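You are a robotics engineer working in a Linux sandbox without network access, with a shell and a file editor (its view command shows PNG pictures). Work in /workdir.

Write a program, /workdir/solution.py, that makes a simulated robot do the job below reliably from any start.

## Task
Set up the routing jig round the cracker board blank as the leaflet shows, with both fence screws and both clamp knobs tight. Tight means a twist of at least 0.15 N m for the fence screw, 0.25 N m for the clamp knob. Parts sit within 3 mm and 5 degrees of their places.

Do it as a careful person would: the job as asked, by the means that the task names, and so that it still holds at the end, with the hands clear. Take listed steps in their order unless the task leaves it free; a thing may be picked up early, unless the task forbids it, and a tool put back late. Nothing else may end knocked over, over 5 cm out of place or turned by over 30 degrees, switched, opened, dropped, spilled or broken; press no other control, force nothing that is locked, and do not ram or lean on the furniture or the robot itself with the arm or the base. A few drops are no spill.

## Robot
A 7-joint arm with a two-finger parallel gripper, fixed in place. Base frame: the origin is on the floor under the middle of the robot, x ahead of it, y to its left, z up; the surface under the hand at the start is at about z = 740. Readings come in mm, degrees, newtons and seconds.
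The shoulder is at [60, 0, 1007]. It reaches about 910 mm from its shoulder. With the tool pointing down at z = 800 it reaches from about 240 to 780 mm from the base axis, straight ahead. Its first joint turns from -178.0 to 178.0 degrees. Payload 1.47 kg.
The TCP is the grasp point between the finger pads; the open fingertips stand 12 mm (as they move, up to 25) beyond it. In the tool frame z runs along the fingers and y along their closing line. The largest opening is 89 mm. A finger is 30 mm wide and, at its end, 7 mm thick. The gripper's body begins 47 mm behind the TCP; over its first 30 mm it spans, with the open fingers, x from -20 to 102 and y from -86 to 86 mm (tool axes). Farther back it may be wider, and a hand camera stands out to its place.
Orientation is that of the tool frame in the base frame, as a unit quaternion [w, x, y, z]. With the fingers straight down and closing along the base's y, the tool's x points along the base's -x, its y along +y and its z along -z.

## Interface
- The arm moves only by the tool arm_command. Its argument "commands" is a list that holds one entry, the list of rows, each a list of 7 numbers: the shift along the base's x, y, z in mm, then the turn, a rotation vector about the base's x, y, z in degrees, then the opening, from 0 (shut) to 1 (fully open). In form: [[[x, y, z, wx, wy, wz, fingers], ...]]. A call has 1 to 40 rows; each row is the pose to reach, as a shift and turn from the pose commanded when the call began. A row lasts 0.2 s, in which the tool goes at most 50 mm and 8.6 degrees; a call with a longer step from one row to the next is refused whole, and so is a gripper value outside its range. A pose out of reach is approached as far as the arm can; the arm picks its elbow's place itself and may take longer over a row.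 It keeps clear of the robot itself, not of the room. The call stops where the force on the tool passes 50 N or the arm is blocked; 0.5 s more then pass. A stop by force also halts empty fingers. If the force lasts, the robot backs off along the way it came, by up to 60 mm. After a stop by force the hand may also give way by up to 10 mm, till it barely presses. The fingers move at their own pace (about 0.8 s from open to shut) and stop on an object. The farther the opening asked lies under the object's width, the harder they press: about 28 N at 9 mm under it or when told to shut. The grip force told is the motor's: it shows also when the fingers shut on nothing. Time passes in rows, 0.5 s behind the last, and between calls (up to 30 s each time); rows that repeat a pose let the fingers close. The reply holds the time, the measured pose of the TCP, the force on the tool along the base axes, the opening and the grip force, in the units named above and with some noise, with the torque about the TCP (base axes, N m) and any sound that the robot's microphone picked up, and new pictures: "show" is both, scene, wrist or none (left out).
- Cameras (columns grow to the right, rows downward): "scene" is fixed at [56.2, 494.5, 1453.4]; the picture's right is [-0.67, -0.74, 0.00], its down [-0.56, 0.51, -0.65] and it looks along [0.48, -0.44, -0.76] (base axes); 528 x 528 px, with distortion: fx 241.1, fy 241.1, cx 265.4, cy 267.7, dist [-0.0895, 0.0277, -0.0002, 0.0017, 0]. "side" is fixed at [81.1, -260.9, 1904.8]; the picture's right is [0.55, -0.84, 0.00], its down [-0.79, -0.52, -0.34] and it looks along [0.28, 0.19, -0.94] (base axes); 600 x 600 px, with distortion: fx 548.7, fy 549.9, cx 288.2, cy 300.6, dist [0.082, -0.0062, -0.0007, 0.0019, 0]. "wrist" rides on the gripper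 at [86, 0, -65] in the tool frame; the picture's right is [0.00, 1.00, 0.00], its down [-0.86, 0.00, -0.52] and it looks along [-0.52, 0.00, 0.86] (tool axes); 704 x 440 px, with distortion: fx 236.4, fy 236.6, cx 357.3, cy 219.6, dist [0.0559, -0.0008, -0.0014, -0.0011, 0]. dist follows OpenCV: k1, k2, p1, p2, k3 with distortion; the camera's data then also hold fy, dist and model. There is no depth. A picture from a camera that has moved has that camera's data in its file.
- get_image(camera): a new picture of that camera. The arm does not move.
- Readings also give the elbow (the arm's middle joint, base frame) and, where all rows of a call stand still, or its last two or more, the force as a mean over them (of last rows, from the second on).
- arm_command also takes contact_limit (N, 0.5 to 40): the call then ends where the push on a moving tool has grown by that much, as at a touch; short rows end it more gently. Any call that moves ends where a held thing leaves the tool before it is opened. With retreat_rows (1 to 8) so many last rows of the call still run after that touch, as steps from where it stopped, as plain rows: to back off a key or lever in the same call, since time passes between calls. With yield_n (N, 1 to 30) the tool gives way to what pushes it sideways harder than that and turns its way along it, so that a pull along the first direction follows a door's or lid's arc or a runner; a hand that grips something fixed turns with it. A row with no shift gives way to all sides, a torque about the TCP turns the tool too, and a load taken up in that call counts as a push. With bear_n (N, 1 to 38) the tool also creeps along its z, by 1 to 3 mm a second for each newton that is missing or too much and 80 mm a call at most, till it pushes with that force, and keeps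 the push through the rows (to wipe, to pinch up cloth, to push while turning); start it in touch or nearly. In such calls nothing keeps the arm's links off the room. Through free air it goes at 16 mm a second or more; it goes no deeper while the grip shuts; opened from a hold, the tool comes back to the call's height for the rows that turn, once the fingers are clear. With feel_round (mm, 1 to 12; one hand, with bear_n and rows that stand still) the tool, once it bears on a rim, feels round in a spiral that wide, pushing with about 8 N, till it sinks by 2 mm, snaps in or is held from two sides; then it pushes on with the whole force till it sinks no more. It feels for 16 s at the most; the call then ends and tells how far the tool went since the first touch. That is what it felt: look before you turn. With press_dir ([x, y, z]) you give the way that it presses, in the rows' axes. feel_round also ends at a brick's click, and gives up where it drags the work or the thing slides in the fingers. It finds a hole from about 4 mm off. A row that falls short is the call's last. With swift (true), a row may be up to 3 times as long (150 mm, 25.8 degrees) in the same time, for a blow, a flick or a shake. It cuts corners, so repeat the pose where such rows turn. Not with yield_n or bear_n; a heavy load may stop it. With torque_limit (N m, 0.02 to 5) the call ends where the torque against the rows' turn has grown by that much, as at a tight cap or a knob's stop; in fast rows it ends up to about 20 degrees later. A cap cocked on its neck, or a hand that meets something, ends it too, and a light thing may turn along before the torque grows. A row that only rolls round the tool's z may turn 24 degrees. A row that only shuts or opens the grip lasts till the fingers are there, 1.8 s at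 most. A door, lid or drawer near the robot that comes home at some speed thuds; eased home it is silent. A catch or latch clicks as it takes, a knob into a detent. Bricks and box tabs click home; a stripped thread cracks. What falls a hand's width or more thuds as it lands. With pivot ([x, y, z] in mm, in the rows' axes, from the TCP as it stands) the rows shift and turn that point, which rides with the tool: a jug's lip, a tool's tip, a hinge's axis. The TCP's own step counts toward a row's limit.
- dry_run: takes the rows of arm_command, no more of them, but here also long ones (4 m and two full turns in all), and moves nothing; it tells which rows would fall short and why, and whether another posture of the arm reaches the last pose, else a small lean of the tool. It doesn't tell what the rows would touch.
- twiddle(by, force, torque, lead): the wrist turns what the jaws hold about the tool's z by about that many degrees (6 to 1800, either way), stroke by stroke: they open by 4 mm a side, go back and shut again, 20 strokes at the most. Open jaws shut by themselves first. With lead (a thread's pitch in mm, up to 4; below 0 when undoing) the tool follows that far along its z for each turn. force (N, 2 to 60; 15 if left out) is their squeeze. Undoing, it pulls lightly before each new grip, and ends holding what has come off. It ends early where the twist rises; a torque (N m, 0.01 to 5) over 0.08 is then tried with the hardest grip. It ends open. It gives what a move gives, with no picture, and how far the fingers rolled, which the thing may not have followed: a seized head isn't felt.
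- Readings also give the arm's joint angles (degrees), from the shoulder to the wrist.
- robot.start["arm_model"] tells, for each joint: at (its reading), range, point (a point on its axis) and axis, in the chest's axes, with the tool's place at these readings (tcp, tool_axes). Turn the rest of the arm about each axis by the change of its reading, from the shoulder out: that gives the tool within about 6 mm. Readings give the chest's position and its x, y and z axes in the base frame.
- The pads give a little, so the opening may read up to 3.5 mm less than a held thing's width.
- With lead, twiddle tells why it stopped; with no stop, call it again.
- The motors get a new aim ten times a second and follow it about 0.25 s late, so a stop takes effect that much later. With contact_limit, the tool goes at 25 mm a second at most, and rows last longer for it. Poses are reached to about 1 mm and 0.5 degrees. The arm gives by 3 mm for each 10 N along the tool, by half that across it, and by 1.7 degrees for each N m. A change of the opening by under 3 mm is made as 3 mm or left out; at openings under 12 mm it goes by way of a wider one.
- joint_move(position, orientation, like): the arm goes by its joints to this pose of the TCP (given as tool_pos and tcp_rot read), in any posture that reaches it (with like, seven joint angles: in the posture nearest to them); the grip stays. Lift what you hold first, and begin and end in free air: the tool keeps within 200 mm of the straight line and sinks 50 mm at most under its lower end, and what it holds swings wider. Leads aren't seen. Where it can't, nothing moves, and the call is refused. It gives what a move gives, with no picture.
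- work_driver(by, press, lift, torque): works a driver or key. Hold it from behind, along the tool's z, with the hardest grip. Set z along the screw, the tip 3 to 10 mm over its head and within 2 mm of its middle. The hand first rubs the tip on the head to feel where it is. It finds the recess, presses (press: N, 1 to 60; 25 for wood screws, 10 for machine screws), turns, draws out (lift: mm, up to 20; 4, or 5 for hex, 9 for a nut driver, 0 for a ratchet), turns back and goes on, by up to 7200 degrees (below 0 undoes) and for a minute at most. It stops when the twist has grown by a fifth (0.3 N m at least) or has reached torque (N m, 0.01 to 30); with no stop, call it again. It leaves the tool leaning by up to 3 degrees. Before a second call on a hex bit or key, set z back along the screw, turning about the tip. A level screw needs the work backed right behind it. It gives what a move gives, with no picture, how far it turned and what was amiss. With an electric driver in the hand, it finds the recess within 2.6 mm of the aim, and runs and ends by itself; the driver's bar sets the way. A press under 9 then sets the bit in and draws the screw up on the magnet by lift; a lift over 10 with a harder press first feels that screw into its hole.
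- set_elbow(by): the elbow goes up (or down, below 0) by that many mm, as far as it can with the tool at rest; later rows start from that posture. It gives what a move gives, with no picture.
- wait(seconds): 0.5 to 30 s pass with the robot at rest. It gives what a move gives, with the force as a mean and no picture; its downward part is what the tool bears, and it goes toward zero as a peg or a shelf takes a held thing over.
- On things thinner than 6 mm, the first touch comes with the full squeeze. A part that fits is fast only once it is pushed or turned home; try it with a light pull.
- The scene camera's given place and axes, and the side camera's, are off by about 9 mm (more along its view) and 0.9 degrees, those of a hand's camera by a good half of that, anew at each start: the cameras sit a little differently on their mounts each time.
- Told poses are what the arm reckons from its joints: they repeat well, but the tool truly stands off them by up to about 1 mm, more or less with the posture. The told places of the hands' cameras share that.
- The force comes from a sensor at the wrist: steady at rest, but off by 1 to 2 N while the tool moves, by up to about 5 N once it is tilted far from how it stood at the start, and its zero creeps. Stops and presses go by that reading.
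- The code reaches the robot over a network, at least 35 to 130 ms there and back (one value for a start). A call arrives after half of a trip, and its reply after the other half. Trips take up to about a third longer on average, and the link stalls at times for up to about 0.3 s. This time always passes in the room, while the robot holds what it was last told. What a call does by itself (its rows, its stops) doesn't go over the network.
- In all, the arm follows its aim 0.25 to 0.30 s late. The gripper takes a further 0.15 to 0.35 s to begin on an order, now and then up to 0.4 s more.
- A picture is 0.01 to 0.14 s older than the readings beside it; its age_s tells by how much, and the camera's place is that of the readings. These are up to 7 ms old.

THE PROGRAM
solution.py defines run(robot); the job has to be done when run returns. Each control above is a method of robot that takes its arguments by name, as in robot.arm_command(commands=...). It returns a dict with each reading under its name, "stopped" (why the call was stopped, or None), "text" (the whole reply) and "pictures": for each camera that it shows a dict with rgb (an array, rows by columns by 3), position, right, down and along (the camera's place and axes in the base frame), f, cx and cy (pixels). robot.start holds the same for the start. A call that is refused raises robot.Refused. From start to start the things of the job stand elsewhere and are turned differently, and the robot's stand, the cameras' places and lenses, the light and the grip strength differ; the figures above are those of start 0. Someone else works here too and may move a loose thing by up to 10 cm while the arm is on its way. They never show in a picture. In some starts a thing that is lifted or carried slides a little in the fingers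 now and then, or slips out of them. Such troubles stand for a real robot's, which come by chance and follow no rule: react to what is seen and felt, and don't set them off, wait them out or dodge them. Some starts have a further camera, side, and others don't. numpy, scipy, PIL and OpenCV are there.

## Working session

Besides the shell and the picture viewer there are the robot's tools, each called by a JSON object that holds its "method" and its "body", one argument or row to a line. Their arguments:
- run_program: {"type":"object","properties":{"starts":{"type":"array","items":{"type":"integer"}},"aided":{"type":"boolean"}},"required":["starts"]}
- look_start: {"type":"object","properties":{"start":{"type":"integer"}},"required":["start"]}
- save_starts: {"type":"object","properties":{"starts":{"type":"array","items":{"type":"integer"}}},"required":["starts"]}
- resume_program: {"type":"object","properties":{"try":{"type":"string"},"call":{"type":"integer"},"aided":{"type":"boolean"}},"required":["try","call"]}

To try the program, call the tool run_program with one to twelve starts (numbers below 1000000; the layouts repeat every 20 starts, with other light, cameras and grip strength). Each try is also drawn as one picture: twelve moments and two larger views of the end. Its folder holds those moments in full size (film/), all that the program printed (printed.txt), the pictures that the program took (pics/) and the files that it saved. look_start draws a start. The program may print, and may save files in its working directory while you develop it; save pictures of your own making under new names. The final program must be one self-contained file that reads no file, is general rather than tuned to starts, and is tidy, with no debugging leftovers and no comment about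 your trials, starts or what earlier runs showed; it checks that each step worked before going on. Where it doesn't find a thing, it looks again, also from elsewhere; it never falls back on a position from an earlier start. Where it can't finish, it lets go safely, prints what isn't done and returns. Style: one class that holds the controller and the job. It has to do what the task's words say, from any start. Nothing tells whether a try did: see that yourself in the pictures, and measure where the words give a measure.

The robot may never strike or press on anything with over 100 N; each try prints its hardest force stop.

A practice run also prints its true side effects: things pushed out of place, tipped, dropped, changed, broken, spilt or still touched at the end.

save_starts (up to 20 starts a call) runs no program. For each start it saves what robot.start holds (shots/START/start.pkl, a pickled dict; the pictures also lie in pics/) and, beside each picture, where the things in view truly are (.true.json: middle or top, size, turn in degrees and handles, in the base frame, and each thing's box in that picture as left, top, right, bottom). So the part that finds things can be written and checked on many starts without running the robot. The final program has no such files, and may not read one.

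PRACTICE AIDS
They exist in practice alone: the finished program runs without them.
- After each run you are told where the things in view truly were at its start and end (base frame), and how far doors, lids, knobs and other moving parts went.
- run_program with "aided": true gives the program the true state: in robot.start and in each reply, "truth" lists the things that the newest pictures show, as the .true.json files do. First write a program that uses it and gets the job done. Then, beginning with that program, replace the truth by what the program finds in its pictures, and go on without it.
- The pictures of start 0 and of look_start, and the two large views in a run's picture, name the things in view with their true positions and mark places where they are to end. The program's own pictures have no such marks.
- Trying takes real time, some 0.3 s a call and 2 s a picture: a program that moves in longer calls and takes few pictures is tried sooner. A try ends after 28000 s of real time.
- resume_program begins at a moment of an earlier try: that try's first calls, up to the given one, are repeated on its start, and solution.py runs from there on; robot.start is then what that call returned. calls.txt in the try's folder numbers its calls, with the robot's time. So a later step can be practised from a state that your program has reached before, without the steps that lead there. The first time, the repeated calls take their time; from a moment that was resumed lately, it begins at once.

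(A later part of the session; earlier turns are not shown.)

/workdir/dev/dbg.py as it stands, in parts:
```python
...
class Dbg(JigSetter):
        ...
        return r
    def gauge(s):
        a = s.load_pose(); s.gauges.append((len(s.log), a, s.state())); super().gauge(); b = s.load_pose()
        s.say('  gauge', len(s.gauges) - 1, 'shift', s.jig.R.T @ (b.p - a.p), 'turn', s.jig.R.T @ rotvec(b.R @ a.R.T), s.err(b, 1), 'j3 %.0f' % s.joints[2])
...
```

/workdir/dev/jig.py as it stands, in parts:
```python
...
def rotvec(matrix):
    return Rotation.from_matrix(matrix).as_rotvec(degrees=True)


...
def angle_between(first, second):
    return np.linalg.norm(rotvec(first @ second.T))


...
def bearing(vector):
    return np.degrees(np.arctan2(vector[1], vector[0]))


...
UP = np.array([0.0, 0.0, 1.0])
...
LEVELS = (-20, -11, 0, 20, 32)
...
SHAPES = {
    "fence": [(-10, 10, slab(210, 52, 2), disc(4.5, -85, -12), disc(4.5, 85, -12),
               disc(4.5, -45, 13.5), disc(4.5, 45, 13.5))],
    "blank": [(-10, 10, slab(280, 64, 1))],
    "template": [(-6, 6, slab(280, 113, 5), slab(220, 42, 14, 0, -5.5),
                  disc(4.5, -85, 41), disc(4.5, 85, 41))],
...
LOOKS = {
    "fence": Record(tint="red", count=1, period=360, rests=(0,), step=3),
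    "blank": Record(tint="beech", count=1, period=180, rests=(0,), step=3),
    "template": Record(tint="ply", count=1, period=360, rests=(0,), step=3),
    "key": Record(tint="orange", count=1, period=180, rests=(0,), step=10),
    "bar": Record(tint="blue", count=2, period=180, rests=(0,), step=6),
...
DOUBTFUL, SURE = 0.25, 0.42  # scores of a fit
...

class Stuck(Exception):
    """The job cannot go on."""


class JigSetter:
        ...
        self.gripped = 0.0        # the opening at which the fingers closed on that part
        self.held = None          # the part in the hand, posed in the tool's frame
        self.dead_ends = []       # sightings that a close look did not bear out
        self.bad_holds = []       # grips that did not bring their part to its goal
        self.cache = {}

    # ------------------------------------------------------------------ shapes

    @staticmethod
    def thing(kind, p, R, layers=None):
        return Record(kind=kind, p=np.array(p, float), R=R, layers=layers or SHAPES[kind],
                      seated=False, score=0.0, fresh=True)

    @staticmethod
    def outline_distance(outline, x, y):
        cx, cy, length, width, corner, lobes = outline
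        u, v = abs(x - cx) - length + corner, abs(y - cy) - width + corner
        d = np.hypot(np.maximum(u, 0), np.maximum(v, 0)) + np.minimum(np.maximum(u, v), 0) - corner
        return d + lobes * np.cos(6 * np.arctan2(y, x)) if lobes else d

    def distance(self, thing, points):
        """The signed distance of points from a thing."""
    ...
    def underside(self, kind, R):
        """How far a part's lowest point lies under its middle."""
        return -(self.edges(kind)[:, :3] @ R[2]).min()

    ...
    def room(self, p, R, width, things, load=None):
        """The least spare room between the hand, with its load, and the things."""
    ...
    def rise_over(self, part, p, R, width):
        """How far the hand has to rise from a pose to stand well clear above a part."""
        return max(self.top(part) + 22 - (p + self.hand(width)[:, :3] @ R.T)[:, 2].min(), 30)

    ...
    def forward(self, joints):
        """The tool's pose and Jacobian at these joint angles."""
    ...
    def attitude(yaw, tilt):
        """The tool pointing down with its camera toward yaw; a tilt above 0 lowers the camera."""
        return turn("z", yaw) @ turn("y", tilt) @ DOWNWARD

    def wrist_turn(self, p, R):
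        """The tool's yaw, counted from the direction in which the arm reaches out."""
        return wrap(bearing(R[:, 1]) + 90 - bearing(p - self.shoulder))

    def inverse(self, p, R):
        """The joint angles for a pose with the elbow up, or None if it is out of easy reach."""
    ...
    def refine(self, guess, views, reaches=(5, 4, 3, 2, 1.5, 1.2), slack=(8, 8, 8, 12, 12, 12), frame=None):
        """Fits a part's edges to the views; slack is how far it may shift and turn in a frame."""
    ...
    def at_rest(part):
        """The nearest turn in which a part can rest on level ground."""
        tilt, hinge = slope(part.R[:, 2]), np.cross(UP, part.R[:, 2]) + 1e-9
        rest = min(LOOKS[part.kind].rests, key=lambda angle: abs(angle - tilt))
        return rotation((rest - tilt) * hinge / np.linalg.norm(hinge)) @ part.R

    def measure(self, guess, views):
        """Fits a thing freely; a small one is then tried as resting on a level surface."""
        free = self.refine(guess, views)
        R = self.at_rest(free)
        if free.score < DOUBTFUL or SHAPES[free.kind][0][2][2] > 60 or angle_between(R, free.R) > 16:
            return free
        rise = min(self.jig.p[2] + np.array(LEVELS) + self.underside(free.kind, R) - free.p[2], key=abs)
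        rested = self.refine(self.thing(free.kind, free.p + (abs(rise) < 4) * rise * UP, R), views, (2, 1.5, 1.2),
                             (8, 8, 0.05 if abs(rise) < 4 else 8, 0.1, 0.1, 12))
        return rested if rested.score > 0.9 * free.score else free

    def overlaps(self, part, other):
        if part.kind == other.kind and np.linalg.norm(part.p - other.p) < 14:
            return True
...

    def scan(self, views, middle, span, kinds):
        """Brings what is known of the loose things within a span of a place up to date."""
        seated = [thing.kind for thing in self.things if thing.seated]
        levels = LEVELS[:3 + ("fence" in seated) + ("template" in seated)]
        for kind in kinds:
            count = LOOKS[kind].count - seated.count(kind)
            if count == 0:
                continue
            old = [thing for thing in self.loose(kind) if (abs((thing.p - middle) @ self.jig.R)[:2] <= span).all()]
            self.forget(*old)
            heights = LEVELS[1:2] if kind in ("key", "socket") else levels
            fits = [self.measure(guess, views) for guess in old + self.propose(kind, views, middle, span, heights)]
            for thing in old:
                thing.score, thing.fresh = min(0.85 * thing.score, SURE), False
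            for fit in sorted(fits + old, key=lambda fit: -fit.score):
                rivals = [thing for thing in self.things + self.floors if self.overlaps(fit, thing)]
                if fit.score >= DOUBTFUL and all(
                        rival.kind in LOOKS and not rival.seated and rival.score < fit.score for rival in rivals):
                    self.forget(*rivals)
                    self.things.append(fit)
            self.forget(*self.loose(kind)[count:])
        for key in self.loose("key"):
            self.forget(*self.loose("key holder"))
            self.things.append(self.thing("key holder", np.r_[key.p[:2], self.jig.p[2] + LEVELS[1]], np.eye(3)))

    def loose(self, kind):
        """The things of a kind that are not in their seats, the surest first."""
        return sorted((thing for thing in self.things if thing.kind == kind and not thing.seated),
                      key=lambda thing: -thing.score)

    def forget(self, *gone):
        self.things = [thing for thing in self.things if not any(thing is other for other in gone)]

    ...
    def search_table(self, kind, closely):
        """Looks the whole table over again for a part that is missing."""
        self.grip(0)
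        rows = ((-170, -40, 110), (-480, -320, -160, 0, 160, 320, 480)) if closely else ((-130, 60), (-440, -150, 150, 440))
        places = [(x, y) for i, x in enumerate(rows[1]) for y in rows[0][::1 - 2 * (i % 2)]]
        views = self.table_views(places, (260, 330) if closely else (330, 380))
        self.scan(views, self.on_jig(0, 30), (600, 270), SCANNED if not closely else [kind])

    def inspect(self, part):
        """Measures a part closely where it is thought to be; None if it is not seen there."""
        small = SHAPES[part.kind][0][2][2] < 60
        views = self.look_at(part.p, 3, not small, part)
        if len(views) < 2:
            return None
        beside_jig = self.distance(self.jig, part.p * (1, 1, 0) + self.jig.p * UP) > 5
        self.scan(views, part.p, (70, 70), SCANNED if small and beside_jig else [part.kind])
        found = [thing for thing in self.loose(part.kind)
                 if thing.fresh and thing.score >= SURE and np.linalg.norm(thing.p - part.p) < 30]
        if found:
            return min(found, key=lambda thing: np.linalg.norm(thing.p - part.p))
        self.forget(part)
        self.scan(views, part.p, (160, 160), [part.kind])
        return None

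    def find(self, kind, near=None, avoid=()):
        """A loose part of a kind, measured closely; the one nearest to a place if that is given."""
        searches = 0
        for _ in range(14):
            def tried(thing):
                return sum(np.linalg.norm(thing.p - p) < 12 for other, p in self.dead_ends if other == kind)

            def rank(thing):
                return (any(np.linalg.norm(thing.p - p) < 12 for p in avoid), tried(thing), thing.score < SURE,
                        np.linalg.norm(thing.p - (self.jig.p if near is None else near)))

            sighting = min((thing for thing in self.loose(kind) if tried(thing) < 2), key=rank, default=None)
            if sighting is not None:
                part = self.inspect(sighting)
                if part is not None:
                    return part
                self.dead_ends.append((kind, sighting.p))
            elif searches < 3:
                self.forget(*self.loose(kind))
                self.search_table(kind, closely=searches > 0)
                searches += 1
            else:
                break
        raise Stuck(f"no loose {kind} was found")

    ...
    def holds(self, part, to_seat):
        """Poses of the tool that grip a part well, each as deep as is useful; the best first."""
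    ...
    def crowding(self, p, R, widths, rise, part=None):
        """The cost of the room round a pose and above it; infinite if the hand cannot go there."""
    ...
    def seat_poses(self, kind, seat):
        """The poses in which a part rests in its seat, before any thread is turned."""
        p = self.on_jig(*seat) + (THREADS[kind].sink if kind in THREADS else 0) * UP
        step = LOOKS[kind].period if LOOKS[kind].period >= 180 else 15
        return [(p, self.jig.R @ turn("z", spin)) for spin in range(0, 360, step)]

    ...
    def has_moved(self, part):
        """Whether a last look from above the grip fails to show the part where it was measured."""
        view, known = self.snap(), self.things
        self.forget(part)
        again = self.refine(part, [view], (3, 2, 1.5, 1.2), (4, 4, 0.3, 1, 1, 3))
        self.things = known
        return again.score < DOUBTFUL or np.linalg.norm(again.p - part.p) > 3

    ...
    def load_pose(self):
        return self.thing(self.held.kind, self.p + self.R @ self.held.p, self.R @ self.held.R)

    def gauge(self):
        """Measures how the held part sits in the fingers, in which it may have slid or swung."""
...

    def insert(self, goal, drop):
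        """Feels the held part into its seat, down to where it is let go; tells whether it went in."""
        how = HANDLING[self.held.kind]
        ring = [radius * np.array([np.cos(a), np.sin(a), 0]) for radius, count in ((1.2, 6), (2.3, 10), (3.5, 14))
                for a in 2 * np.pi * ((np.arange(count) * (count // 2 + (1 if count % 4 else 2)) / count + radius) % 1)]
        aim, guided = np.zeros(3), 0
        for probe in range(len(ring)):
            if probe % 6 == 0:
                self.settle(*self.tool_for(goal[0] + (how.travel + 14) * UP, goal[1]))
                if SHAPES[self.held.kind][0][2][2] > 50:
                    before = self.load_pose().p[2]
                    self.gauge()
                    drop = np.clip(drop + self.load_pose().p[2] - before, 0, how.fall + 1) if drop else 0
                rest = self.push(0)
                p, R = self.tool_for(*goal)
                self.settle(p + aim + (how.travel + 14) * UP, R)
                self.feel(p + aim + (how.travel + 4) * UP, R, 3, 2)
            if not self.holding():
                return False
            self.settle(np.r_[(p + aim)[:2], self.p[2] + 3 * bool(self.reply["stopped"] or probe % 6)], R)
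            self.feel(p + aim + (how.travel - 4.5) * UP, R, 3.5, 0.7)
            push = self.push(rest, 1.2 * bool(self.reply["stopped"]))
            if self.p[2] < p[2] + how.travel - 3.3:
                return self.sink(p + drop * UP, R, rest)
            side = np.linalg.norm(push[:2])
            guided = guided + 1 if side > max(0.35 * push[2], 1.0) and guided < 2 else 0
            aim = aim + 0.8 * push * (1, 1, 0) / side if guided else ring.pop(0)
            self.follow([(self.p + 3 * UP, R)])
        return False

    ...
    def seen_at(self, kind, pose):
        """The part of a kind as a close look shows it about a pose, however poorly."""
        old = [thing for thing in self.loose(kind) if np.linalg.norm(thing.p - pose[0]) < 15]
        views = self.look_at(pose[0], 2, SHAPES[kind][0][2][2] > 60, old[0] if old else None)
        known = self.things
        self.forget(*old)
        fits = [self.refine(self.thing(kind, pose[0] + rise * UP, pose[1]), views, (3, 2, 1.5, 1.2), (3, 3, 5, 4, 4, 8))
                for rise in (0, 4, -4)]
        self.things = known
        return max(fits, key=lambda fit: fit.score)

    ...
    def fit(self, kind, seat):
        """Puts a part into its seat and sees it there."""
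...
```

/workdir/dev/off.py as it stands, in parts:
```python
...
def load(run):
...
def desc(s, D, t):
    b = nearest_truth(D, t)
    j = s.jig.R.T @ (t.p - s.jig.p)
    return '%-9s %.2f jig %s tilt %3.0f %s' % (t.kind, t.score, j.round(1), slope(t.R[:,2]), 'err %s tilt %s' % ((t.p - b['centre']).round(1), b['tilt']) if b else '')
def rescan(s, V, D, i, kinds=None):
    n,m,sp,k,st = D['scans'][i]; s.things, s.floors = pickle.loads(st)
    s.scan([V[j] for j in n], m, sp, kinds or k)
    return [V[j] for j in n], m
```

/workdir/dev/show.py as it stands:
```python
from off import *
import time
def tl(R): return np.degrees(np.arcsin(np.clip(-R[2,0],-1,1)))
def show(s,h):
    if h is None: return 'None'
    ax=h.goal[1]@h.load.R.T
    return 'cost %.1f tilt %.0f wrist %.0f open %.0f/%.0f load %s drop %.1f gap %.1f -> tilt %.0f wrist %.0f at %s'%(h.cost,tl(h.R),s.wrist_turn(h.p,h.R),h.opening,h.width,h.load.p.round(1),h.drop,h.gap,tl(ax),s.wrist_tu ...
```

View /workdir/tmp_022_start15_45.png

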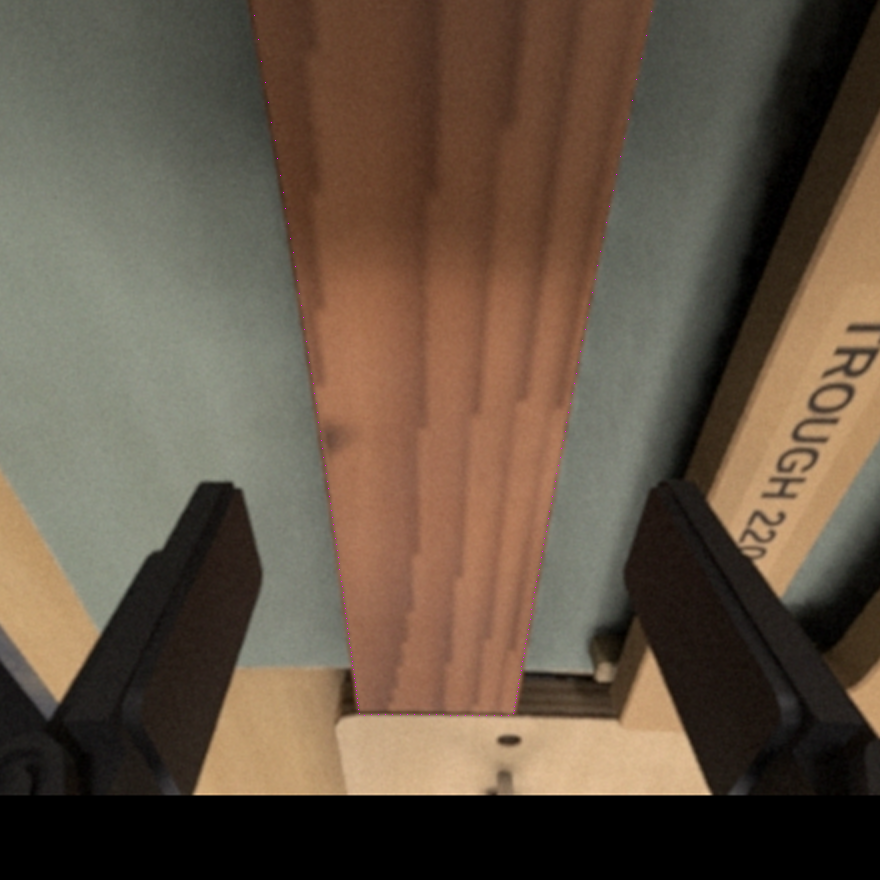

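```bash
cd /workdir && rm tmp_022*.png && cat > dev/ed.py <<'EOF'
class Ed:
    def __init__(s, f='/workdir/dev/jig.py'): s.f=f; s.s=open(f).read()
    def rep(s,a,b,n=1):
        assert s.s.count(a)==n, (s.s.count(a), a)
        s.s=s.s.replace(a,b)
    def meth(s,name,new):
        "replace a whole method"
        import re
        m=re.search(r'\n    def %s\(.*?(?=\n\n    (?:def |@|# ---|patience)|\n\n\n)'%name, s.s, re.S); assert m, name
        s.s=s.s[:m.start()]+('\n'+new.strip('\n') if new else '')+s.s[m.end()+(0 if new else 1):]
    def save(s):
        compile(s.s,s.f,'exec'); open(s.f,'w').write(s.s)
EOF
cd dev && python - <<'EOF'
from ed import Ed
e=Ed()
e.rep('''class Stuck(Exception):''','''def is_long(kind):
    return SHAPES[kind][0][2][2] > 60


class Stuck(Exception):''')
e.meth('measure','''
    def measure(self, guess, views):
        """Fits a thing freely, and then as resting on a level surface if it nearly does."""
        free = self.refine(guess, views)
        R = self.at_rest(free)
        if free.score < DOUBTFUL or angle_between(R, free.R) > (2.3 if is_long(free.kind) else 16):
            return free
        rise = min(self.jig.p[2] + np.array(LEVELS) + self.underside(free.kind, R) - free.p[2], key=abs)
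        level = abs(rise) < 4
        rested = self.refine(self.thing(free.kind, free.p + level * rise * UP, R), views, (2, 1.5, 1.2),
                             (8, 8, 0.02 if level else 8, 0.02, 0.02, 12))
        return rested if rested.score > (0.8 if free.kind == "bar" else 0.9) * free.score else free
''')
e.rep('''    def scan(self, views, middle, span, kinds):''','''    @staticmethod
    def merit(thing):
        """Which of two overlapping fits is believed: a knob's lobes look like screws."""
        return thing.score + 0.4 * (thing.kind == "knob" and thing.score > 0.35)

    def scan(self, views, middle, span, kinds):''')
e.rep('''                if fit.score >= DOUBTFUL and all(
                        rival.kind in LOOKS and not rival.seated and rival.score < fit.score for rival in rivals):''','''                if fit.score >= DOUBTFUL and all(rival.kind in LOOKS and not rival.seated
                                                 and self.merit(rival) < self.merit(fit) for rival in rivals):''')
e.rep('''        small = SHAPES[part.kind][0][2][2] < 60
''','''        small = not is_long(part.kind)
''')
e.rep('SHAPES[kind][0][2][2] > 60, old[0]','is_long(kind), old[0]')
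e.rep('''        return again.score < DOUBTFUL or np.linalg.norm(again.p - part.p) > 3''','''        return again.score < DOUBTFUL or np.linalg.norm(again.p - part.p) > (8 if is_long(part.kind) else 3)''')
e.meth('gauge','')
e.rep('''                if SHAPES[self.held.kind][0][2][2] > 50:
                    before = self.load_pose().p[2]
                    self.gauge()
                    drop = np.clip(drop + self.load_pose().p[2] - before, 0, how.fall + 1) if drop else 0
''','')
e.rep('''                self.search_table(kind, closely=searches > 0)
''','''                self.search_table(kind, closely=searches > 0)
                self.dead_ends = [entry for entry in self.dead_ends if entry[0] != kind]
''')
e.save()
d=Ed('/workdir/dev/dbg.py'); d.s=d.s.replace(d.s[d.s.index('    def gauge(s):'):d.s.index('    def insert(s')],''); d.save()
EOF
cat > o18.py <<'EOF'
from show import *
import re
for run in ('022_start5','022_start15','022_start18','022_start2','022_start11'):
    s,V,D=load(run); print(run)
    for i,(n,m,sp,kinds,st) in enumerate(D['scans']):
        if sp[0]>100: continue
        things,_=pickle.loads(st)
        part=min((t for t in things if t.kind in kinds and not t.seated), key=lambda t:np.linalg.norm(t.p-m))
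        if part.kind in ('peg','post'): continue
        rescan(s,V,D,i)
        L=s.loose(part.kind)
        if not L: print('   ',i,part.kind,'none'); continue
        t=min(L,key=lambda t:np.linalg.norm(t.p-m))
        print('   ',i,desc(s,D,t),t.fresh)
EOF
time python o18.py; grep -n "NO PLAN" ../runs/022*/ev.txt
```

```text
022_start5
    1 fence     0.77 jig [-182.8 -185.8   -5.9] tilt   3 err [ 0.5  0.  -1.3] tilt 3 True
    5 blank     0.86 jig [-427.8  -73.1   -3.2] tilt   1 err [-0.2  0.2 -2.7] tilt 0 True
    6 blank     0.83 jig [-427.7  -73.    -3.4] tilt   2 err [-0.1  0.  -2.9] tilt 0 True
    7 template  0.48 jig [-427.5   53.7    6. ] tilt   0 err [ 0.6  0.1 -1.5] tilt 0 True
    10 bar       0.61 jig [311.6  91.5  -3. ] tilt   0 err [ 0.7  0.  -0.5] tilt 0 True
    12 bar       0.66 jig [329.5  -5.7  -3. ] tilt   0 err [ 0.5 -0.  -0.5] tilt 0 True
    13 bar       0.51 jig [-175.6  -14.6   40. ] tilt   0 err [ 0.8  0.1 -0.5] tilt 0 True
    15 bar       0.71 jig [311.4  91.4  -3. ] tilt   0 err [ 0.6  0.3 -0.5] tilt 0 True
    16 knob      0.74 jig [ 410.3 -107.6    0.3] tilt   1 err [ 0.7  0.  -2.2] tilt 0 True
    18 knob      0.67 jig [ 501.3 -108.     2. ] tilt   0 err [ 0.5  0.  -0.5] tilt 0 True
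    19 knob      0.69 jig [ 410.5 -107.7    2. ] tilt   0 err [ 0.6 -0.2 -0.5] tilt 0 True
022_start15
    1 fence     0.68 jig [-227.1 -152.9   -2.8] tilt   4 err [-0.3 -0.  -0.6] tilt 4 True
    5 blank     0.81 jig [-393.9  -49.1   -3.7] tilt   1 err [-0.4 -1.4 -2.4] tilt 0 True
    6 blank     0.80 jig [-394.4  -49.1   -3.8] tilt   2 err [-0.3 -0.8 -2.5] tilt 0 True
    7 template  0.49 jig [-394.7   77.7    6.6] tilt   0 err [ 0.4 -0.6 -0.2] tilt 0 True
    12 bar       0.65 jig [319.8  -4.8  -3. ] tilt   0 err [-0.6 -0.1  0.3] tilt 0 True
    13 bar       0.63 jig [319.7  70.   -3. ] tilt   0 err [-0.8  0.   0.3] tilt 0 True
    14 bar       0.55 jig [175.8 -14.3  40. ] tilt   0 err [ 0.  -0.   0.2] tilt 0 True
    15 knob      0.59 jig [ 171.8 -187.1   -7. ] tilt   0 err [-0.8  0.1  0.2] tilt 0 True
    17 knob      0.77 jig [448.7 -19.5   2. ] tilt   0 err [-0.4  0.   0.3] tilt 0 True
022_start18
    1 fence     0.71 jig [-429.7 -184.9   -1. ] tilt   0 err [-1.   0.2 -0.5] tilt 0 True
    5 blank     0.82 jig [-394.7  -49.2   -3.3] tilt   1 err [-1.2  0.2 -2.7] tilt 0 True
    6 blank     0.82 jig [-394.8  -49.    -2.5] tilt   0 err [-1.   0.3 -1.9] tilt 0 True
    7 template  0.70 jig [-394.9   77.5    6. ] tilt   0 err [-0.5  0.6 -1.5] tilt 0 True
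    10 bar       0.72 jig [344.1  11.2  -3. ] tilt   0 err [-0.3  0.5 -0.5] tilt 0 True
    11 bar       0.71 jig [350.2  86.   -3. ] tilt   0 err [-0.5  0.4 -0.4] tilt 0 True
    12 knob      0.68 jig [ 428.2 -159.     0.3] tilt   2 err [-0.4  0.3 -2.1] tilt 2 True
    13 knob      0.73 jig [528.3 -66.   -0.2] tilt   0 err [-0.4  0.3 -2.6] tilt 0 True
022_start2
    1 fence     0.77 jig [-403.9 -160.9   -1. ] tilt   0 err [-0.1  0.3 -0.2] tilt 0 True
    5 blank     0.81 jig [-408.4  -63.1   -3.6] tilt   2 err [-0.1 -0.4 -2.8] tilt 0 True
    6 blank     0.83 jig [-408.6  -63.1   -4. ] tilt   2 err [-0.3 -0.2 -3.2] tilt 0 True
    7 template  0.76 jig [-415.1   63.4    6. ] tilt   0 err [-0.4  0.8 -1.2] tilt 0 True
    8 template  0.58 jig [  -1.1 -133.7    1.7] tilt   8 err [-0.1  0.6  3.4] tilt 12 True
    9 template  0.48 jig [   0.4 -134.     3.9] tilt   5 err [-0.3 -0.6  5.6] tilt 12 True
    10 template  0.42 jig [   1.1 -149.1   16.9] tilt  11 err [-1.5 -0.8 20.7] tilt 11 True
    12 template  0.56 jig [   1.1 -149.1    0.9] tilt   6 err [-1.5 -0.8  4.7] tilt 11 True
    15 bar       0.75 jig [320.   -4.7  -3. ] tilt   0 err [ 0.1  0.8 -0.2] tilt 0 True
    16 bar       0.68 jig [-175.8  -14.4   37.2] tilt   6 err [ 0.7  0.5 -1.1] tilt 5 True
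    17 bar       0.68 jig [-176.5  -15.    37.4] tilt   4 err [-0.2  0.6 -0.8] tilt 5 True
    19 bar       0.70 jig [-176.8  -15.3   36.6] tilt   5 err [-0.6  0.7 -1.6] tilt 5 True
    20 bar       0.62 jig [-176.2  -15.    37.5] tilt   5 err [ 0.   0.4 -0.8] tilt 5 True
    21 bar       0.70 jig [175.9 -15.6  37.1] tilt   7 err [-0.4 -0.1 -1.1] tilt 5 True
    22 bar       0.59 jig [175.9 -15.3  40. ] tilt   0 err [-0.3  0.1  1.8] tilt 5 True
    23 bar       0.64 jig [176.  -14.9  37.6] tilt   5 err [ 0.1  0.3 -0.7] tilt 5 True
    24 knob      0.59 jig [ 323.2 -205.8   -4. ] tilt  57 err [ 0.1  0.2 -0.2] tilt 55 True
    26 knob      0.81 jig [457.  -16.7   2. ] tilt   0 err [ 0.5  0.3 -0.3] tilt 0 True
    27 knob      0.57 jig [ 322.3 -205.4   -3.1] tilt  55 err [-0.3  1.2  0.7] tilt 55 True
022_start11
    1 fence     0.82 jig [-425.6 -158.9   -1. ] tilt   0 err [ 0.3 -0.5  0.3] tilt 0 True
    13 blank     0.85 jig [-425.   -45.1   -2.5] tilt   1 err [ 0.1 -1.1 -1.2] tilt 0 True
    14 blank     0.70 jig [-424.9  -45.    -1. ] tilt   0 err [ 0.3 -1.2  0.3] tilt 0 True
    15 template  0.70 jig [-427.3   81.7    6. ] tilt   0 err [ 0.9 -0.8 -0.7] tilt 0 True
    18 bar       0.77 jig [319.6  -5.3  -3. ] tilt   0 err [-0.1  0.3  0.3] tilt 0 True
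    19 bar       0.58 jig [-175.4  -14.4   40. ] tilt   0 err [ 0.8 -0.7  0.3] tilt 0 True
    20 bar       0.68 jig [354.4  93.2  -3. ] tilt   0 err [0.4 0.4 0.3] tilt 0 True
    21 knob      0.75 jig [418.2 -30.5   2. ] tilt   0 err [0.6 0.7 0.3] tilt 0 True
    23 knob      0.75 jig [497.  -41.3   2. ] tilt   0 err [-0.1 -0.1  0.3] tilt 0 True
    25 knob      0.78 jig [418.4 -30.7   2. ] tilt   0 err [0.5 0.5 0.3] tilt 0 True
    27 knob      0.77 jig [496.9 -41.    2. ] tilt   0 err [ 0.1 -0.   0.3] tilt 0 True
../runs/022_start11/ev.txt:12:#114 203s  NO PLAN 0
../runs/022_start11/ev.txt:20:#175 338s  NO PLAN 1
../runs/022_start11/ev.txt:34:#255 520s  NO PLAN 2
../runs/022_start11/ev.txt:36:#262 545s  NO PLAN 3
../runs/022_start11/ev.txt:38:#269 572s  NO PLAN 4
../runs/022_start11/ev.txt:40:#276 597s  NO PLAN 5
real	1m20.256s
user	1m20.012s
sys	0m0.472s
```

```bash
cd /workdir/dev && python - <<'EOF'
from ed import Ed
e=Ed()
e.rep('''rested.score > (0.8 if free.kind == "bar" else 0.9) * free.score''','''rested.score > (0.75 if level else 0.9) * free.score''')
e.save()
EOF
cat > o19.py <<'EOF'
from show import *
s,V,D=load('022_start2')
part,seat,st=D['plans'][0]; s.things,s.floors=pickle.loads(st)
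print(desc(s,D,part), bearing(s.jig.R[:,0]), s.jig.p)
part=[t for t in s.things if t.kind=='template'][0]
poses=s.seat_poses('template',seat)
s.forget(part)
for h in s.holds(part,True)[:14]:
    h.rise=s.rise_over(part,h.p,h.R,h.width)
    c=[s.crowding(h.p,h.R,(h.width,o),h.rise,part) for o in h.width+np.array([16,11,7])]
    out=[]
    for p,R in poses:
        ax=R@h.load.R.T; q=p+h.drop*UP-ax@h.load.p
        out.append((round(s.room(q,ax,h.width,s.floors),1),round(s.room(q,ax,h.width,s.things),1),round(s.room(q,ax,h.width+8,s.things),1),s.inverse(q,ax) is not None,s.inverse(q+35*UP,ax) is not None, round(s.wrist_turn(q,ax))))
    print('cost %.1f tilt %.0f wr %.0f'%(h.cost,tl(h.R),s.wrist_turn(h.p,h.R)),h.load.p.round(1),'drop',round(h.drop,1),np.round(c,1),s.inverse(h.p+h.rise*UP,h.R) is not None,out)
EOF
python o19.py; grep -n -A8 "== template" ../runs/022_start2/ev.txt | cut -c1-200
```

```text
template  0.77 jig [-415.    63.4    5.4] tilt   0 err [-0.3  0.8 -1.9] tilt 0 -45.020475325635495 [463.21 329.37 759.76]
cost 1.5 tilt -0 wr 62 [  0.  -36.   16.9] drop 2.1 [0.  1.2 2.8] True [(np.float64(21.2), np.float64(0.4), np.float64(1.4), True, True, 95)]
cost 1.9 tilt -0 wr -118 [-0.  36.  16.9] drop 2.1 [0.  1.2 2.8] True [(np.float64(21.2), np.float64(0.4), np.float64(1.4), True, True, -85)]
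cost 3.2 tilt -10 wr 62 [ -0.  -36.   16.9] drop 4.4 [0.  1.2 2.8] True [(np.float64(21.2), np.float64(0.4), np.float64(1.4), True, True, 96)]
cost 3.4 tilt 10 wr 62 [  0.  -36.   16.9] drop 4.6 [inf inf inf] False [(np.float64(21.2), np.float64(0.4), np.float64(1.4), True, True, 95)]
cost 3.7 tilt 10 wr -118 [-0.  36.  16.9] drop 4.4 [0.  1.2 2.8] True [(np.float64(21.2), np.float64(0.4), np.float64(1.4), True, True, -84)]
cost 3.9 tilt -10 wr -118 [-0.  36.  16.9] drop 4.6 [inf inf inf] False [(np.float64(21.2), np.float64(0.4), np.float64(1.4), True, True, -85)]
cost 6.4 tilt -20 wr 63 [ -0.  -36.   17.7] drop 5.9 [0.  1.5 3.1] True [(np.float64(21.2), np.float64(0.4), np.float64(1.3), True, True, 96)]
cost 6.8 tilt 20 wr -117 [ 0.  36.  17.7] drop 5.9 [0.  1.5 3.1] True [(np.float64(21.2), np.float64(0.4), np.float64(1.3), True, True, -84)]
cost 10.2 tilt -30 wr 63 [ -0.  -36.   19.9] drop 5.9 [0.  2.1 3.7] True [(np.float64(21.2), np.float64(0.4), np.float64(1.2), True, True, 96)]
cost 10.6 tilt 30 wr -117 [-0.  36.  19.9] drop 5.9 [inf inf inf] True [(np.float64(21.2), np.float64(0.4), np.float64(1.2), True, True, -84)]
cost 12.7 tilt -38 wr 63 [ -0.  -36.   22.2] drop 5.5 [0.3 2.4 4. ] True [(np.float64(21.2), np.float64(0.4), np.float64(1.2), True, True, 97)]
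cost 13.6 tilt -63 wr 62 [-10.  -36.   10.2] drop 5.9 [inf inf inf] True [(np.float64(21.2), np.float64(-0.8), np.float64(-0.8), True, True, 96)]
cost 13.9 tilt -45 wr 63 [ -2.  -36.   21.4] drop 5.9 [0.4 2.4 4. ] True [(np.float64(21.2), np.float64(0.4), np.float64(1.1), True, True, 97)]
cost 14.4 tilt -50 wr 63 [ -6.  -36.   17.7] drop 5.9 [2.  2.4 4. ] True [(np.float64(21.2), np.float64(0.4), np.float64(1.0), True, True, 96)]
38:#296 542s == template (0, -9.5, 26) 988s real
39-#303 555s  inspect 7 template 0.77 [-415.    63.4    5.4] t0 y2.7 err [-0.3  0.8 -1.9] t0
40-#303 555s  RELAY cost 2.5 tilt -0 wr 62 open 57/41 load [ -0.  -36.   18.4] drop 0.0 gap 11.1 -> tilt 0 wr -82 [   0. -135.  -14.]
41-#317 582s   gripped 40.8 off [-0.4 -0.2 -0.2] F [0.1 0.2 0.8]
42-#332 614s  inspect 8 template 0.58 [  -1.1 -133.7    1.8] t8 y-179.9 err [-1.1 -0.4  3.5] t12
43-#332 614s  RELAY cost 2.3 tilt 10 wr -81 open 57/41 load [ -0.  -36.   18.4] drop 0.0 gap 5.1 -> tilt 10 wr -82 [   0. -135.  -10.]
44-#346 641s   gripped 41.2 off [-0.7  0.7  0.1] F [-0.4 -0.2  1.3]
45-#359 664s  inspect 9 template 0.48 [   0.4 -134.     3.9] t5 y-180.0 err [-1.3 -0.6  5.6] t12
46-#359 664s  RELAY cost 2.3 tilt 10 wr -81 open 57/41 load [  0.  -36.   18.4] drop 0.0 gap 10.6 -> tilt 10 wr -82 [   0. -135.  -10.]
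```

```bash
cd /workdir/dev && sed -n 8,42p ../runs/022_start11/ev.txt | cut -c1-220; cat > o20.py <<'EOF'
from show import *
s,V,D=load('022_start11')
print(s.arm.range.T, s.shoulder)
part,seat,st=D['plans'][0]; s.things,s.floors=pickle.loads(st)
part=min(s.things,key=lambda t:np.linalg.norm(t.p-part.p)); print(desc(s,D,part), part.p, np.linalg.norm((part.p-s.shoulder)[:2]))
def inv(p,R):
    self=s
    joints = np.array([bearing(p - self.shoulder), 0, 0, 110, 0, 70, -self.wrist_turn(p, R)])
    free = [0, 1, 3, 4, 5, 6]
    for _ in range(30):
        at, axes, jacobian = self.forward(joints)
        error = np.r_[p - at, 200 * np.radians(rotvec(R @ axes.T))]
        if np.linalg.norm(error) < 0.5: return joints.round(),_
        jacobian = jacobian[:, free]
        step = np.degrees(np.linalg.solve(jacobian.T @ jacobian + 25 * np.eye(6), jacobian.T @ error))
        joints[free] += step * min(1, 30 / abs(step).max())
for r in (180,220,260,300,340):
  for z in (760,840):
    print(r,z,[inv(s.shoulder*(1,1,0)+(r,0,z), s.attitude(y,t)) for y,t in ((0,0),(90,-20),(0,-30),(0,30))])
EOF
python o20.py
```

```text
#100 169s   insert True [0  0.1 30.8][-0 0 0] [0  0.1 30.8][-0 0 0] [-0.3 0.2 0.3][0 -0 2]
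#107 185s  seen_at 0 fence 0.81 [-0.3 43.6  9.8] t0 y0.1 err [-0.2  0.2  0.1] t0 miss [-0.3  0.1 -0.2]
#107 185s == peg (-148.5, -15, 1) 591s real
#114 203s  inspect 2 peg 0.77 [ 185.1 -172.4  -12.3] t90 y63.8 err [ 0.8 -0.2 -0. ] t90
#114 203s  NO PLAN 0
#121 235s  inspect 3 peg 0.61 [ 296.3 -179.1    3. ] t0 y9.6 err [1.1 0.6 0.3] t0
#121 235s  SEAT cost 4.2 tilt -0 wr -102 open 32/16 load [-6. -0. 24.] drop 1.2 gap 13.0 -> tilt 0 wr -112 
#135 266s   gripped 15.9 off [ 0.5  0.4 -0. ] F [0.  0.2 0.3]
#159 304s   insert True [0.3 -0 12.7][0 -1 3] [-1.5 -0.1 8.3][-1 -2 1] [-1.5 -0.1 8.3][-1 -2 0] [-1.9 -0.1 0.8][0 -0 0]
#168 321s  seen_at 1 peg 0.79 [-148.9  -14.7    1.6] t3 y78.2 err [ 0.5 -0.2  0.9] t0 miss [-0.4  0.3  0.6]
#168 321s == peg (-90, -55.5, 1) 743s real
#175 338s  inspect 4 peg 0.79 [ 185.1 -172.5  -12.3] t90 y-116.5 err [ 0.7 -0.2 -0. ] t90
#175 338s  NO PLAN 1
#182 365s  inspect 5 peg 0.60 [ 373.2 -169.2    3. ] t0 y3.3 err [1.  0.7 0.3] t0
#182 365s  SEAT cost 4.6 tilt -0 wr -29 open 27/16 load [ 8.  0. 24.] drop 1.2 gap 13.0 -> tilt 0 wr -15 
#185 384s   MOVED? 41 err [-52.    1.7   6.3] t90
#185 384s   take FAILED
#192 399s   scan 7 [ 373.2 -169.2    3. ] (160, 160) peg:0.79,0.68
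#192 399s  inspect 6 NONE for peg 0.42 [ 373.2 -169.2    3. ] t0 y3.3 err [-52.    1.7   6.3] t90
#199 417s  inspect 8 peg 0.72 [ 374.7 -116.8   -3.3] t90 y178.4 err [ 0.3  0.1 -0. ] t90
#199 417s  SEAT cost 25.7 tilt -55 wr 53 open 27/16 load [-4.3 -0.  29.6] drop 7.5 gap 1.5 -> tilt 35 wr 102 
#217 452s   gripped 15.6 off [-0.1  0.1 -0.5] F [1.3 0.6 1.8]
#241 490s   insert True [0.4 -0  9.4][2 -2 -1] [0.4 -0  9.5][2 -2 -0] [0.4 0.1 6.1][-0 0 0]
#248 505s  seen_at 2 peg 0.80 [-90.  -55.6   1.4] t4 y15.1 err [ 0.6 -0.1  0.8] t0 miss [ 0.  -0.1  0.4]
#248 505s == peg (90, -55.5, 1) 947s real
#255 520s  inspect 9 peg 0.78 [ 185.1 -172.5  -12.3] t90 y64.3 err [ 0.7 -0.2 -0. ] t90
#255 520s  NO PLAN 2
#262 545s  inspect 10 peg 0.80 [ 185.  -172.4  -12.3] t90 y-116.1 err [ 0.8 -0.1  0. ] t90
#262 545s  NO PLAN 3
#269 572s  inspect 11 peg 0.80 [ 185.  -172.5  -12.3] t90 y-116.5 err [ 0.7 -0.2 -0. ] t90
#269 572s  NO PLAN 4
#276 597s  inspect 12 peg 0.77 [ 185.3 -172.7  -12.3] t90 y-115.7 err [ 0.5 -0.4 -0. ] t90
#276 597s  NO PLAN 5
#276 597s STUCK the peg did not go into its place
#276 597s == blank (0, -15, 10) 1069s real
[[-175. -116. -175.   -3. -175.  -95. -175.]
 [ 175.  118.  175.  181.  175.  178.  175.]] [  60.     0.1 1007. ]
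peg       0.77 jig [ 185.1 -172.4  -12.3] tilt  90 err [ 0.8 -0.2 -0. ] tilt 90 [ 287.77 -180.22  747.99] 290.507307153245
180 760 [(array([ -0., -33.,   0., 187.,  -0.,  26.,  -0.]), 4), (array([ -14.,  -25.,    0.,  181.,   37.,   34., -137.]), 5), (array([  0., -49.,   0., 211.,   0., -12.,  -0.]), 7), (array([ -0.,  -2.,   0., 161.,  -0.,  52.,  -0.]), 4)]
180 840 [(array([ -0., -61.,   0., 182.,  -0.,  59.,  -0.]), 5), (array([ -21.,  -51.,    0.,  178.,   21.,   62., -123.]), 5), None, (array([ -0., -19.,   0., 158.,  -0.,  71.,  -0.]), 3)]
220 760 [(array([ -0., -19.,   0., 179.,  -0.,  20.,  -0.]), 4), (array([ -11.,  -14.,    0.,  174.,   41.,   31., -138.]), 5), (array([ -0.,  18.,   0., 193.,  -0., -61.,  -0.]), 6), (array([ -0.,   4.,   0., 153.,  -0.,  53.,  -0.]), 4)]
220 840 [(array([ -0., -44.,   0., 175.,  -0.,  49.,  -0.]), 4), (array([ -17.,  -37.,    0.,  172.,   24.,   54., -122.]), 4), None, (array([ -0., -10.,   0., 151.,  -0.,  70.,  -0.]), 3)]
260 760 [(array([ -0., -11.,   0., 171.,  -0.,  19.,  -0.]), 4), (array([  -9.,   -7.,    0.,  166.,   42.,   31., -137.]), 4), (array([ -0.,  11.,   0., 188.,  -0., -49.,  -0.]), 6), (array([ -0.,   9.,   0., 145.,  -0.,  56.,  -0.]), 4)]
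260 840 [(array([ -0., -31.,   0., 168.,  -0.,  43.,  -0.]), 3), (array([ -13.,  -26.,    0.,  165.,   26.,   49., -122.]), 4), (array([ -0., -61.,   0., 195.,   0.,  17.,  -0.]), 4), (array([ -0.,  -3.,   0., 143.,  -0.,  70.,  -0.]), 3)]
300 760 [(array([ -0.,  -3.,   0., 164.,  -0.,  20.,  -0.]), 4), (array([  -8.,   -0.,    0.,  159.,   41.,   31., -135.]), 5), (array([ -0.,  10.,   0., 181.,  -0., -41.,  -0.]), 5), (array([ -0.,  15.,   0., 137.,  -0.,  58.,  -0.]), 3)]
300 840 [(array([ -0., -21.,   0., 161.,  -0.,  40.,  -0.]), 3), (array([ -11.,  -17.,    0.,  158.,   27.,   47., -122.]), 4), (array([ -0., -34.,   0., 186.,   0.,  -1.,  -0.]), 4), (array([ -0.,   4.,   0., 134.,  -0.,  72.,  -0.]), 3)]
340 760 [(array([ -0.,   3.,   0., 156.,  -0.,  21.,  -0.]), 4), (array([  -7.,    5.,    0.,  151.,   40.,   32., -133.]), 4), (array([ -0.,  11.,   0., 175.,  -0., -36.,  -0.]), 5), (array([ -0.,  21.,   0., 128.,  -0.,  62.,  -0.]), 3)]
340 840 [(array([ -0., -12.,   0., 153.,  -0.,  39.,  -0.]), 3), (array([ -10.,   -9.,    0.,  151.,   28.,   46., -121.]), 3), (array([ -0., -21.,   0., 178.,   0.,  -7.,  -0.]), 4), (array([ -0.,  10.,   0., 126.,  -0.,  74.,  -0.]), 3)]
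```

```bash
cd /workdir/dev && head -50 o16.py; echo ....; head -40 o15.py; echo ....; head -c 1800 ../all_truth.txt; ls ../shots ../shots/2 ../shots/2/pics; python -c "
import json;d=json.load(open('/workdir/shots/2/pics/000_scene.true.json'));print(json.dumps(d)[:1500])"
```

```text
from show import *
s,V,D=load('022_start2')
part,seat,st=D['plans'][0]; s.things,s.floors=pickle.loads(st)
part=s.loose('template')[0]; s.forget(part)
print([(t.kind,(s.jig.R.T@(t.p-s.jig.p)).round()) for t in s.things if t.kind in('leaflet',)], bearing(s.jig.R.T@[t for t in s.things if t.kind=='leaflet'][0].R[:,0]))
for h in s.holds(part,True)[:14]:
    p,R=s.seat_poses('template',seat)[0]; ax=R@h.load.R.T; at=p+h.drop*UP-ax@h.load.p
    print('%.1f tilt %.0f wr %.0f'%(h.cost,tl(h.R),s.wrist_turn(h.p,h.R)),'goal wr %.0f'%s.wrist_turn(at,ax),s.inverse(at,ax) is not None,'floor %.1f'%s.room(at,ax,41,s.floors),[(t.kind,round(s.room(at,ax,49,[t]),1)) for t in s.things if s.room(at,ax,49,[t])<3])
s,V,D=load('022_start11')
part,seat,st=D['plans'][0]; s.things,s.floors=pickle.loads(st)
part=min(s.loose('peg'),key=lambda t:np.linalg.norm(t.p-part.p)); s.forget(part)
print('peg',[(t.kind,round(float(s.distance(t,part.p)))) for t in s.things+s.floors if s.distance(t,part.p)<60])
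H=s.holds(part,False); print(len(H))
for h in H[:6]:
    rise=s.rise_over(part,h.p,h.R,h.width)
    print('%.1f tilt %.0f w %.0f gap %.1f'%(h.cost,tl(h.R),h.width,h.gap),h.load.p,'floor %.1f things %.1f'%(s.room(h.p,h.R,h.width,s.floors),s.room(h.p,h.R,h.width,s.things)),[s.inverse(h.p+l*UP,h.R) is not None for l in (0,rise)], s.crowding(h.p,h.R,(h.width,h.width+11),rise,part))
for p in ([287,-180,772],[300,0,772],[330,0,772],[360,0,772]):
    p=np.array(p,float); print(p,np.linalg.norm((p-s.shoulder)[:2]),[t for t in range(-60,31,10) if s.inverse(p,s.attitude(bearing(p-s.shoulder),t)) is not None], s.inverse(p,s.attitude(bearing(p-s.shoulder),0)))
print(s.arm.range)
....
from off import *
s,V,D=load('022_start5')
n,m,sp,k,st=D['scans'][10]; s.things,s.floors=pickle.loads(st)
part=min(s.loose('bar'),key=lambda t:np.linalg.norm(t.p-m)); vs=[V[j] for j in n]
s.forget(part); f=s.measure(part,vs)
print([(t.kind) for t in s.things+s.floors if s.overlaps(f,t)], [desc(s,D,t) for t in s.loose('bar')])
for t in s.things:
    if t.kind=='leaflet': print(s.jig.R.T@(t.p-s.jig.p), s.distance(t,f.p))
s.things,s.floors=pickle.loads(st); s.scan(vs,m,sp,['bar']); print([desc(s,D,t) for t in s.loose('bar')])
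s.things,s.floors=pickle.loads(st); s.scan(vs,m,sp,k); print([desc(s,D,t) for t in s.things if t.kind in LOOKS and np.linalg.norm(t.p-m)<90])
ims=[overlay(s,part,v,93,2) for v in vs]
n,kind,pose,st=D['seens'][8]; s.things,s.floors=pickle.loads(st)
ims+=[overlay(s,s.thing(kind,*pose),V[n+j],93,2) for j in (0,1)]
s,V,D=load('022_start5'); b=s.thing('blank',s.on_jig(-427.8,-73.1,-1),s.jig.R@turn('z',-0.5))
ims.append(overlay(s,b,V[45],372,0.5))
cv2.imwrite('/tmp/a.png',np.vstack([np.hstack(ims[i:i+3]) for i in (0,3)])[...,::-1])
....
== 0 [449.8, -288.1, 1031.0] [0.001, -0.001, 1.0, 0.0] [0.1, -0.1, 1006.9] ['scene', 'wrist', 'side'] [  56.2  494.5 1453.4] 241.1 236.4 (440, 704, 3)
    routing jig base [460.0, 5.0, 783.0] [464.0, 190.0, 86.0] -90.0 0 [740.0, 826.0] 
    drilled fence [349.0, 361.0, 759.0] [210.0, 52.0, 20.0] -103.0 0 [749.0, 769.0] 
    stop peg [584.0, -222.0, 754.0] [16.0, 16.0, 28.0] 113.0 0 [740.0, 768.0] 
    stop peg [275.0, -275.0, 763.0] [16.0, 16.0, 28.0] -126.0 0 [749.0, 777.0] 
    stop peg [542.0, -413.0, 763.0] [16.0, 16.0, 28.0] -47.0 0 [749.0, 777.0] 
    cracker board blank [473.0, 424.0, 759.0] [280.0, 64.0, 20.0] -95.0 0 [749.0, 769.0] 
    trough template [599.0, 414.0, 767.0] [280.0, 113.0, 12.0] -95.0 0 [761.0, 773.0] 
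    heel post [304.0, -374.0, 772.0] [22.0, 21.0, 45.0] -99.0 0 [749.0, 794.0] 
    hold-down bar [450.0, -338.0, 757.0] [104.0, 28.0, 16.0] 86.0 0 [749.0, 765.0] 
    heel post [396.0, -307.0, 772.0] [22.0, 21.0, 45.0] 55.0 0 [749.0, 794.0] 
    hold-down bar [530.0, -315.0, 757.0] [104.0, 28.0, 16.0] -90.0 0 [749.0, 765.0] 
    fence screw [388.0, -537.0, 754.0] [13.0, 13.0, 34.0] -117.0 83 [744.0, 764.0] 
    clamp knob [381.0, -397.0, 762.0] [45.0, 39.0, 26.0] 13.0 0 [749.0, 775.0] 
    clamp knob [419.0, -479.0, 762.0] [45.0, 39.0, 26.0] 23.0 0 [749.0, 775.0] 
    orange tee hex key [495.0, -470.0, 797.0] [76.0, 20.0, 96.0] -90.0 0 [749.0, 845.0] 
    second routing jig parts board [435.0, -390.0, 764.0] [300.0, 330.0, 49.0] -90.0 0 [740.0, 789.0] 
== 1 [423.0, -316.7, 1041.2] [0.0, -0.001, 1.0, 0.0] [0.1, 0.1, 1007.1] ['scene', 'wrist', 'side'] [  57.  -643.6 1454.6] 221.3 236.4 (440, 704, 3)
    routing jig base [460.0, 5.0, 783.0] [464.0, 190.0, 86.0] -90.0 0 [740.0, 826.0] 
    drilled fence [318.0, 440.0, 759.0] [210.0, 52.0, 20.0] 99.0 ../shots:
0
1
10
11
12
13
14
15
16
17
18
19
2
3
4
5
6
7
8
9

../shots/2:
pics
start.pkl

../shots/2/pics:
000_scene.json
000_scene.png
000_scene.true.json
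000_side.json
000_side.png
000_side.true.json
000_wrist.json
000_wrist.png
000_wrist.true.json
{"time_s": 0.0, "things": [{"name": "routing jig base", "centre": [463.0, 329.0, 783.0], "size": [464.0, 190.0, 86.0], "yaw": -45.0, "tilt": 0, "foot_top_z": [740.0, 826.0], "box": [171, 228, 272, 275]}, {"name": "drilled fence", "centre": [64.0, 501.0, 759.0], "size": [210.0, 52.0, 20.0], "yaw": -42.0, "tilt": 0, "foot_top_z": [749.0, 769.0], "box": [118, 237, 154, 253]}, {"name": "stop peg", "centre": [493.0, 75.0, 754.0], "size": [16.0, 16.0, 28.0], "yaw": 28.0, "tilt": 0, "foot_top_z": [740.0, 768.0], "box": [234, 276, 238, 283]}, {"name": "stop peg", "centre": [806.0, 105.0, 763.0], "size": [16.0, 16.0, 28.0], "yaw": -135.0, "tilt": 0, "foot_top_z": [749.0, 777.0]}, {"name": "stop peg", "centre": [651.0, -86.0, 763.0], "size": [16.0, 16.0, 28.0], "yaw": 23.0, "tilt": 0, "foot_top_z": [749.0, 777.0], "box": [288, 291, 293, 299]}, {"name": "cracker board blank", "centre": [130.0, 574.0, 759.0], "size": [280.0, 64.0, 20.0], "yaw": -42.0, "tilt": 0, "foot_top_z": [749.0, 769.0], "box": [128, 227, 175, 245]}, {"name": "trough template", "centre": [215.0, 667.0, 767.0], "size": [280.0, 113.0, 12.0], "yaw": -42.0, "tilt": 0, "foot_top_z": [761.0, 773.0], "box": [143, 216, 193, 235]}, {"name": "heel post", "centre": [651.0, 67.0, 772.0], "size": [22.0, 21.0, 45.0], "yaw": 172.0, "tilt": 0, "foot_top_z": [749.0, 794.0], "box": [273, 263, 279, 275]}, {"name": "hold-down bar", "centre": [686.0, 99.0, 757.0], "size": [104.0, 28.0, 16.0], "yaw": -45.0, "tilt": 0, "foot_top_z": [749.0
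```

```bash
cd /workdir && ls runs/022_start5 runs/022_start5/film | head -30; cat runs/022_start5/printed.txt; grep -h "spin" runs/022_start{5,15,18,2,11}/ev.txt | sed 's/.*\(\[[^[]*!\]\)/\1/' | cut -c1-300; cut -c1-250 runs/021_start0/ev.txt | tail -25; grep -n "" runs/022_start5/calls.txt | sed -n 826,840p | cut -c1-250
```

```text
runs/022_start5:
calls.txt
ev.txt
film
film.png
log.pkl
pics
printed.txt
solution.py

runs/022_start5/film:
00_0s.png
01_49s.png
02_101s.png
03_160s.png
04_259s.png
05_408s.png
06_662s.png
07_817s.png
08_1005s.png
09_1239s.png
10_1526s.png
11_1820s.png
[-95 w38.7>38.7 T-0.20!] -0.14 0.19 0.09 0.15 0.37 0.17 0.24 0.19 0.35 0.57 0.11 0.57 0.13 0.57 0.54
[-98 w38.7>38.7 T-0.19!] -0.07 0.14 0.16 0.11 0.30 0.04 0.26 0.12 0.30 0.36 0.30 0.26 0.61 0.52
[-104 w38.9>38.9 T-0.18!] -0.01 0.16 0.06 0.05 0.22 0.07 0.18 0.19 0.36 0.36 0.40 0.18 0.41 0.39
[-119 w39.2>39.2 T-0.17!] -0.05 0.11 0.05 0.08 -0.05 -0.01 0.21 0.05 0.14 0.18 0.48 0.55
[-109 w39.3>39.3 T-0.25!] -0.10 -0.01 0.19 0.16 0.13 0.07 0.34 0.27 0.45 -0.03 0.52 0.03 0.11 0.72 0.57
[-124 w39.3>39.3 T-0.13!] 0.00 -0.06 0.16 0.22 0.29 0.14 0.08 0.47 0.31 0.04 0.40 0.16 0.71 0.51
[-105 w38.8>38.8 T-0.22!] -0.25 0.30 0.30 0.31 0.22 0.33 0.32 0.89 0.81
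826:826 1487.4 s arm_command
827:827 1488.7 s arm_command
828:828 1489.9 s arm_command
829:829 1491.3 s arm_command
830:830 1492.5 s arm_command
831:831 1493.6 s arm_command
832:832 1494.8 s arm_command
833:833 1496.1 s arm_command
834:834 1497.2 s arm_command
835:835 1498.4 s arm_command
836:836 1499.6 s arm_command
837:837 1500.9 s arm_command
838:838 1502.1 s arm_command
839:839 1503.2 s arm_command
840:840 1504.4 s arm_commandcut: runs/021_start0/ev.txt: No such file or directory
```

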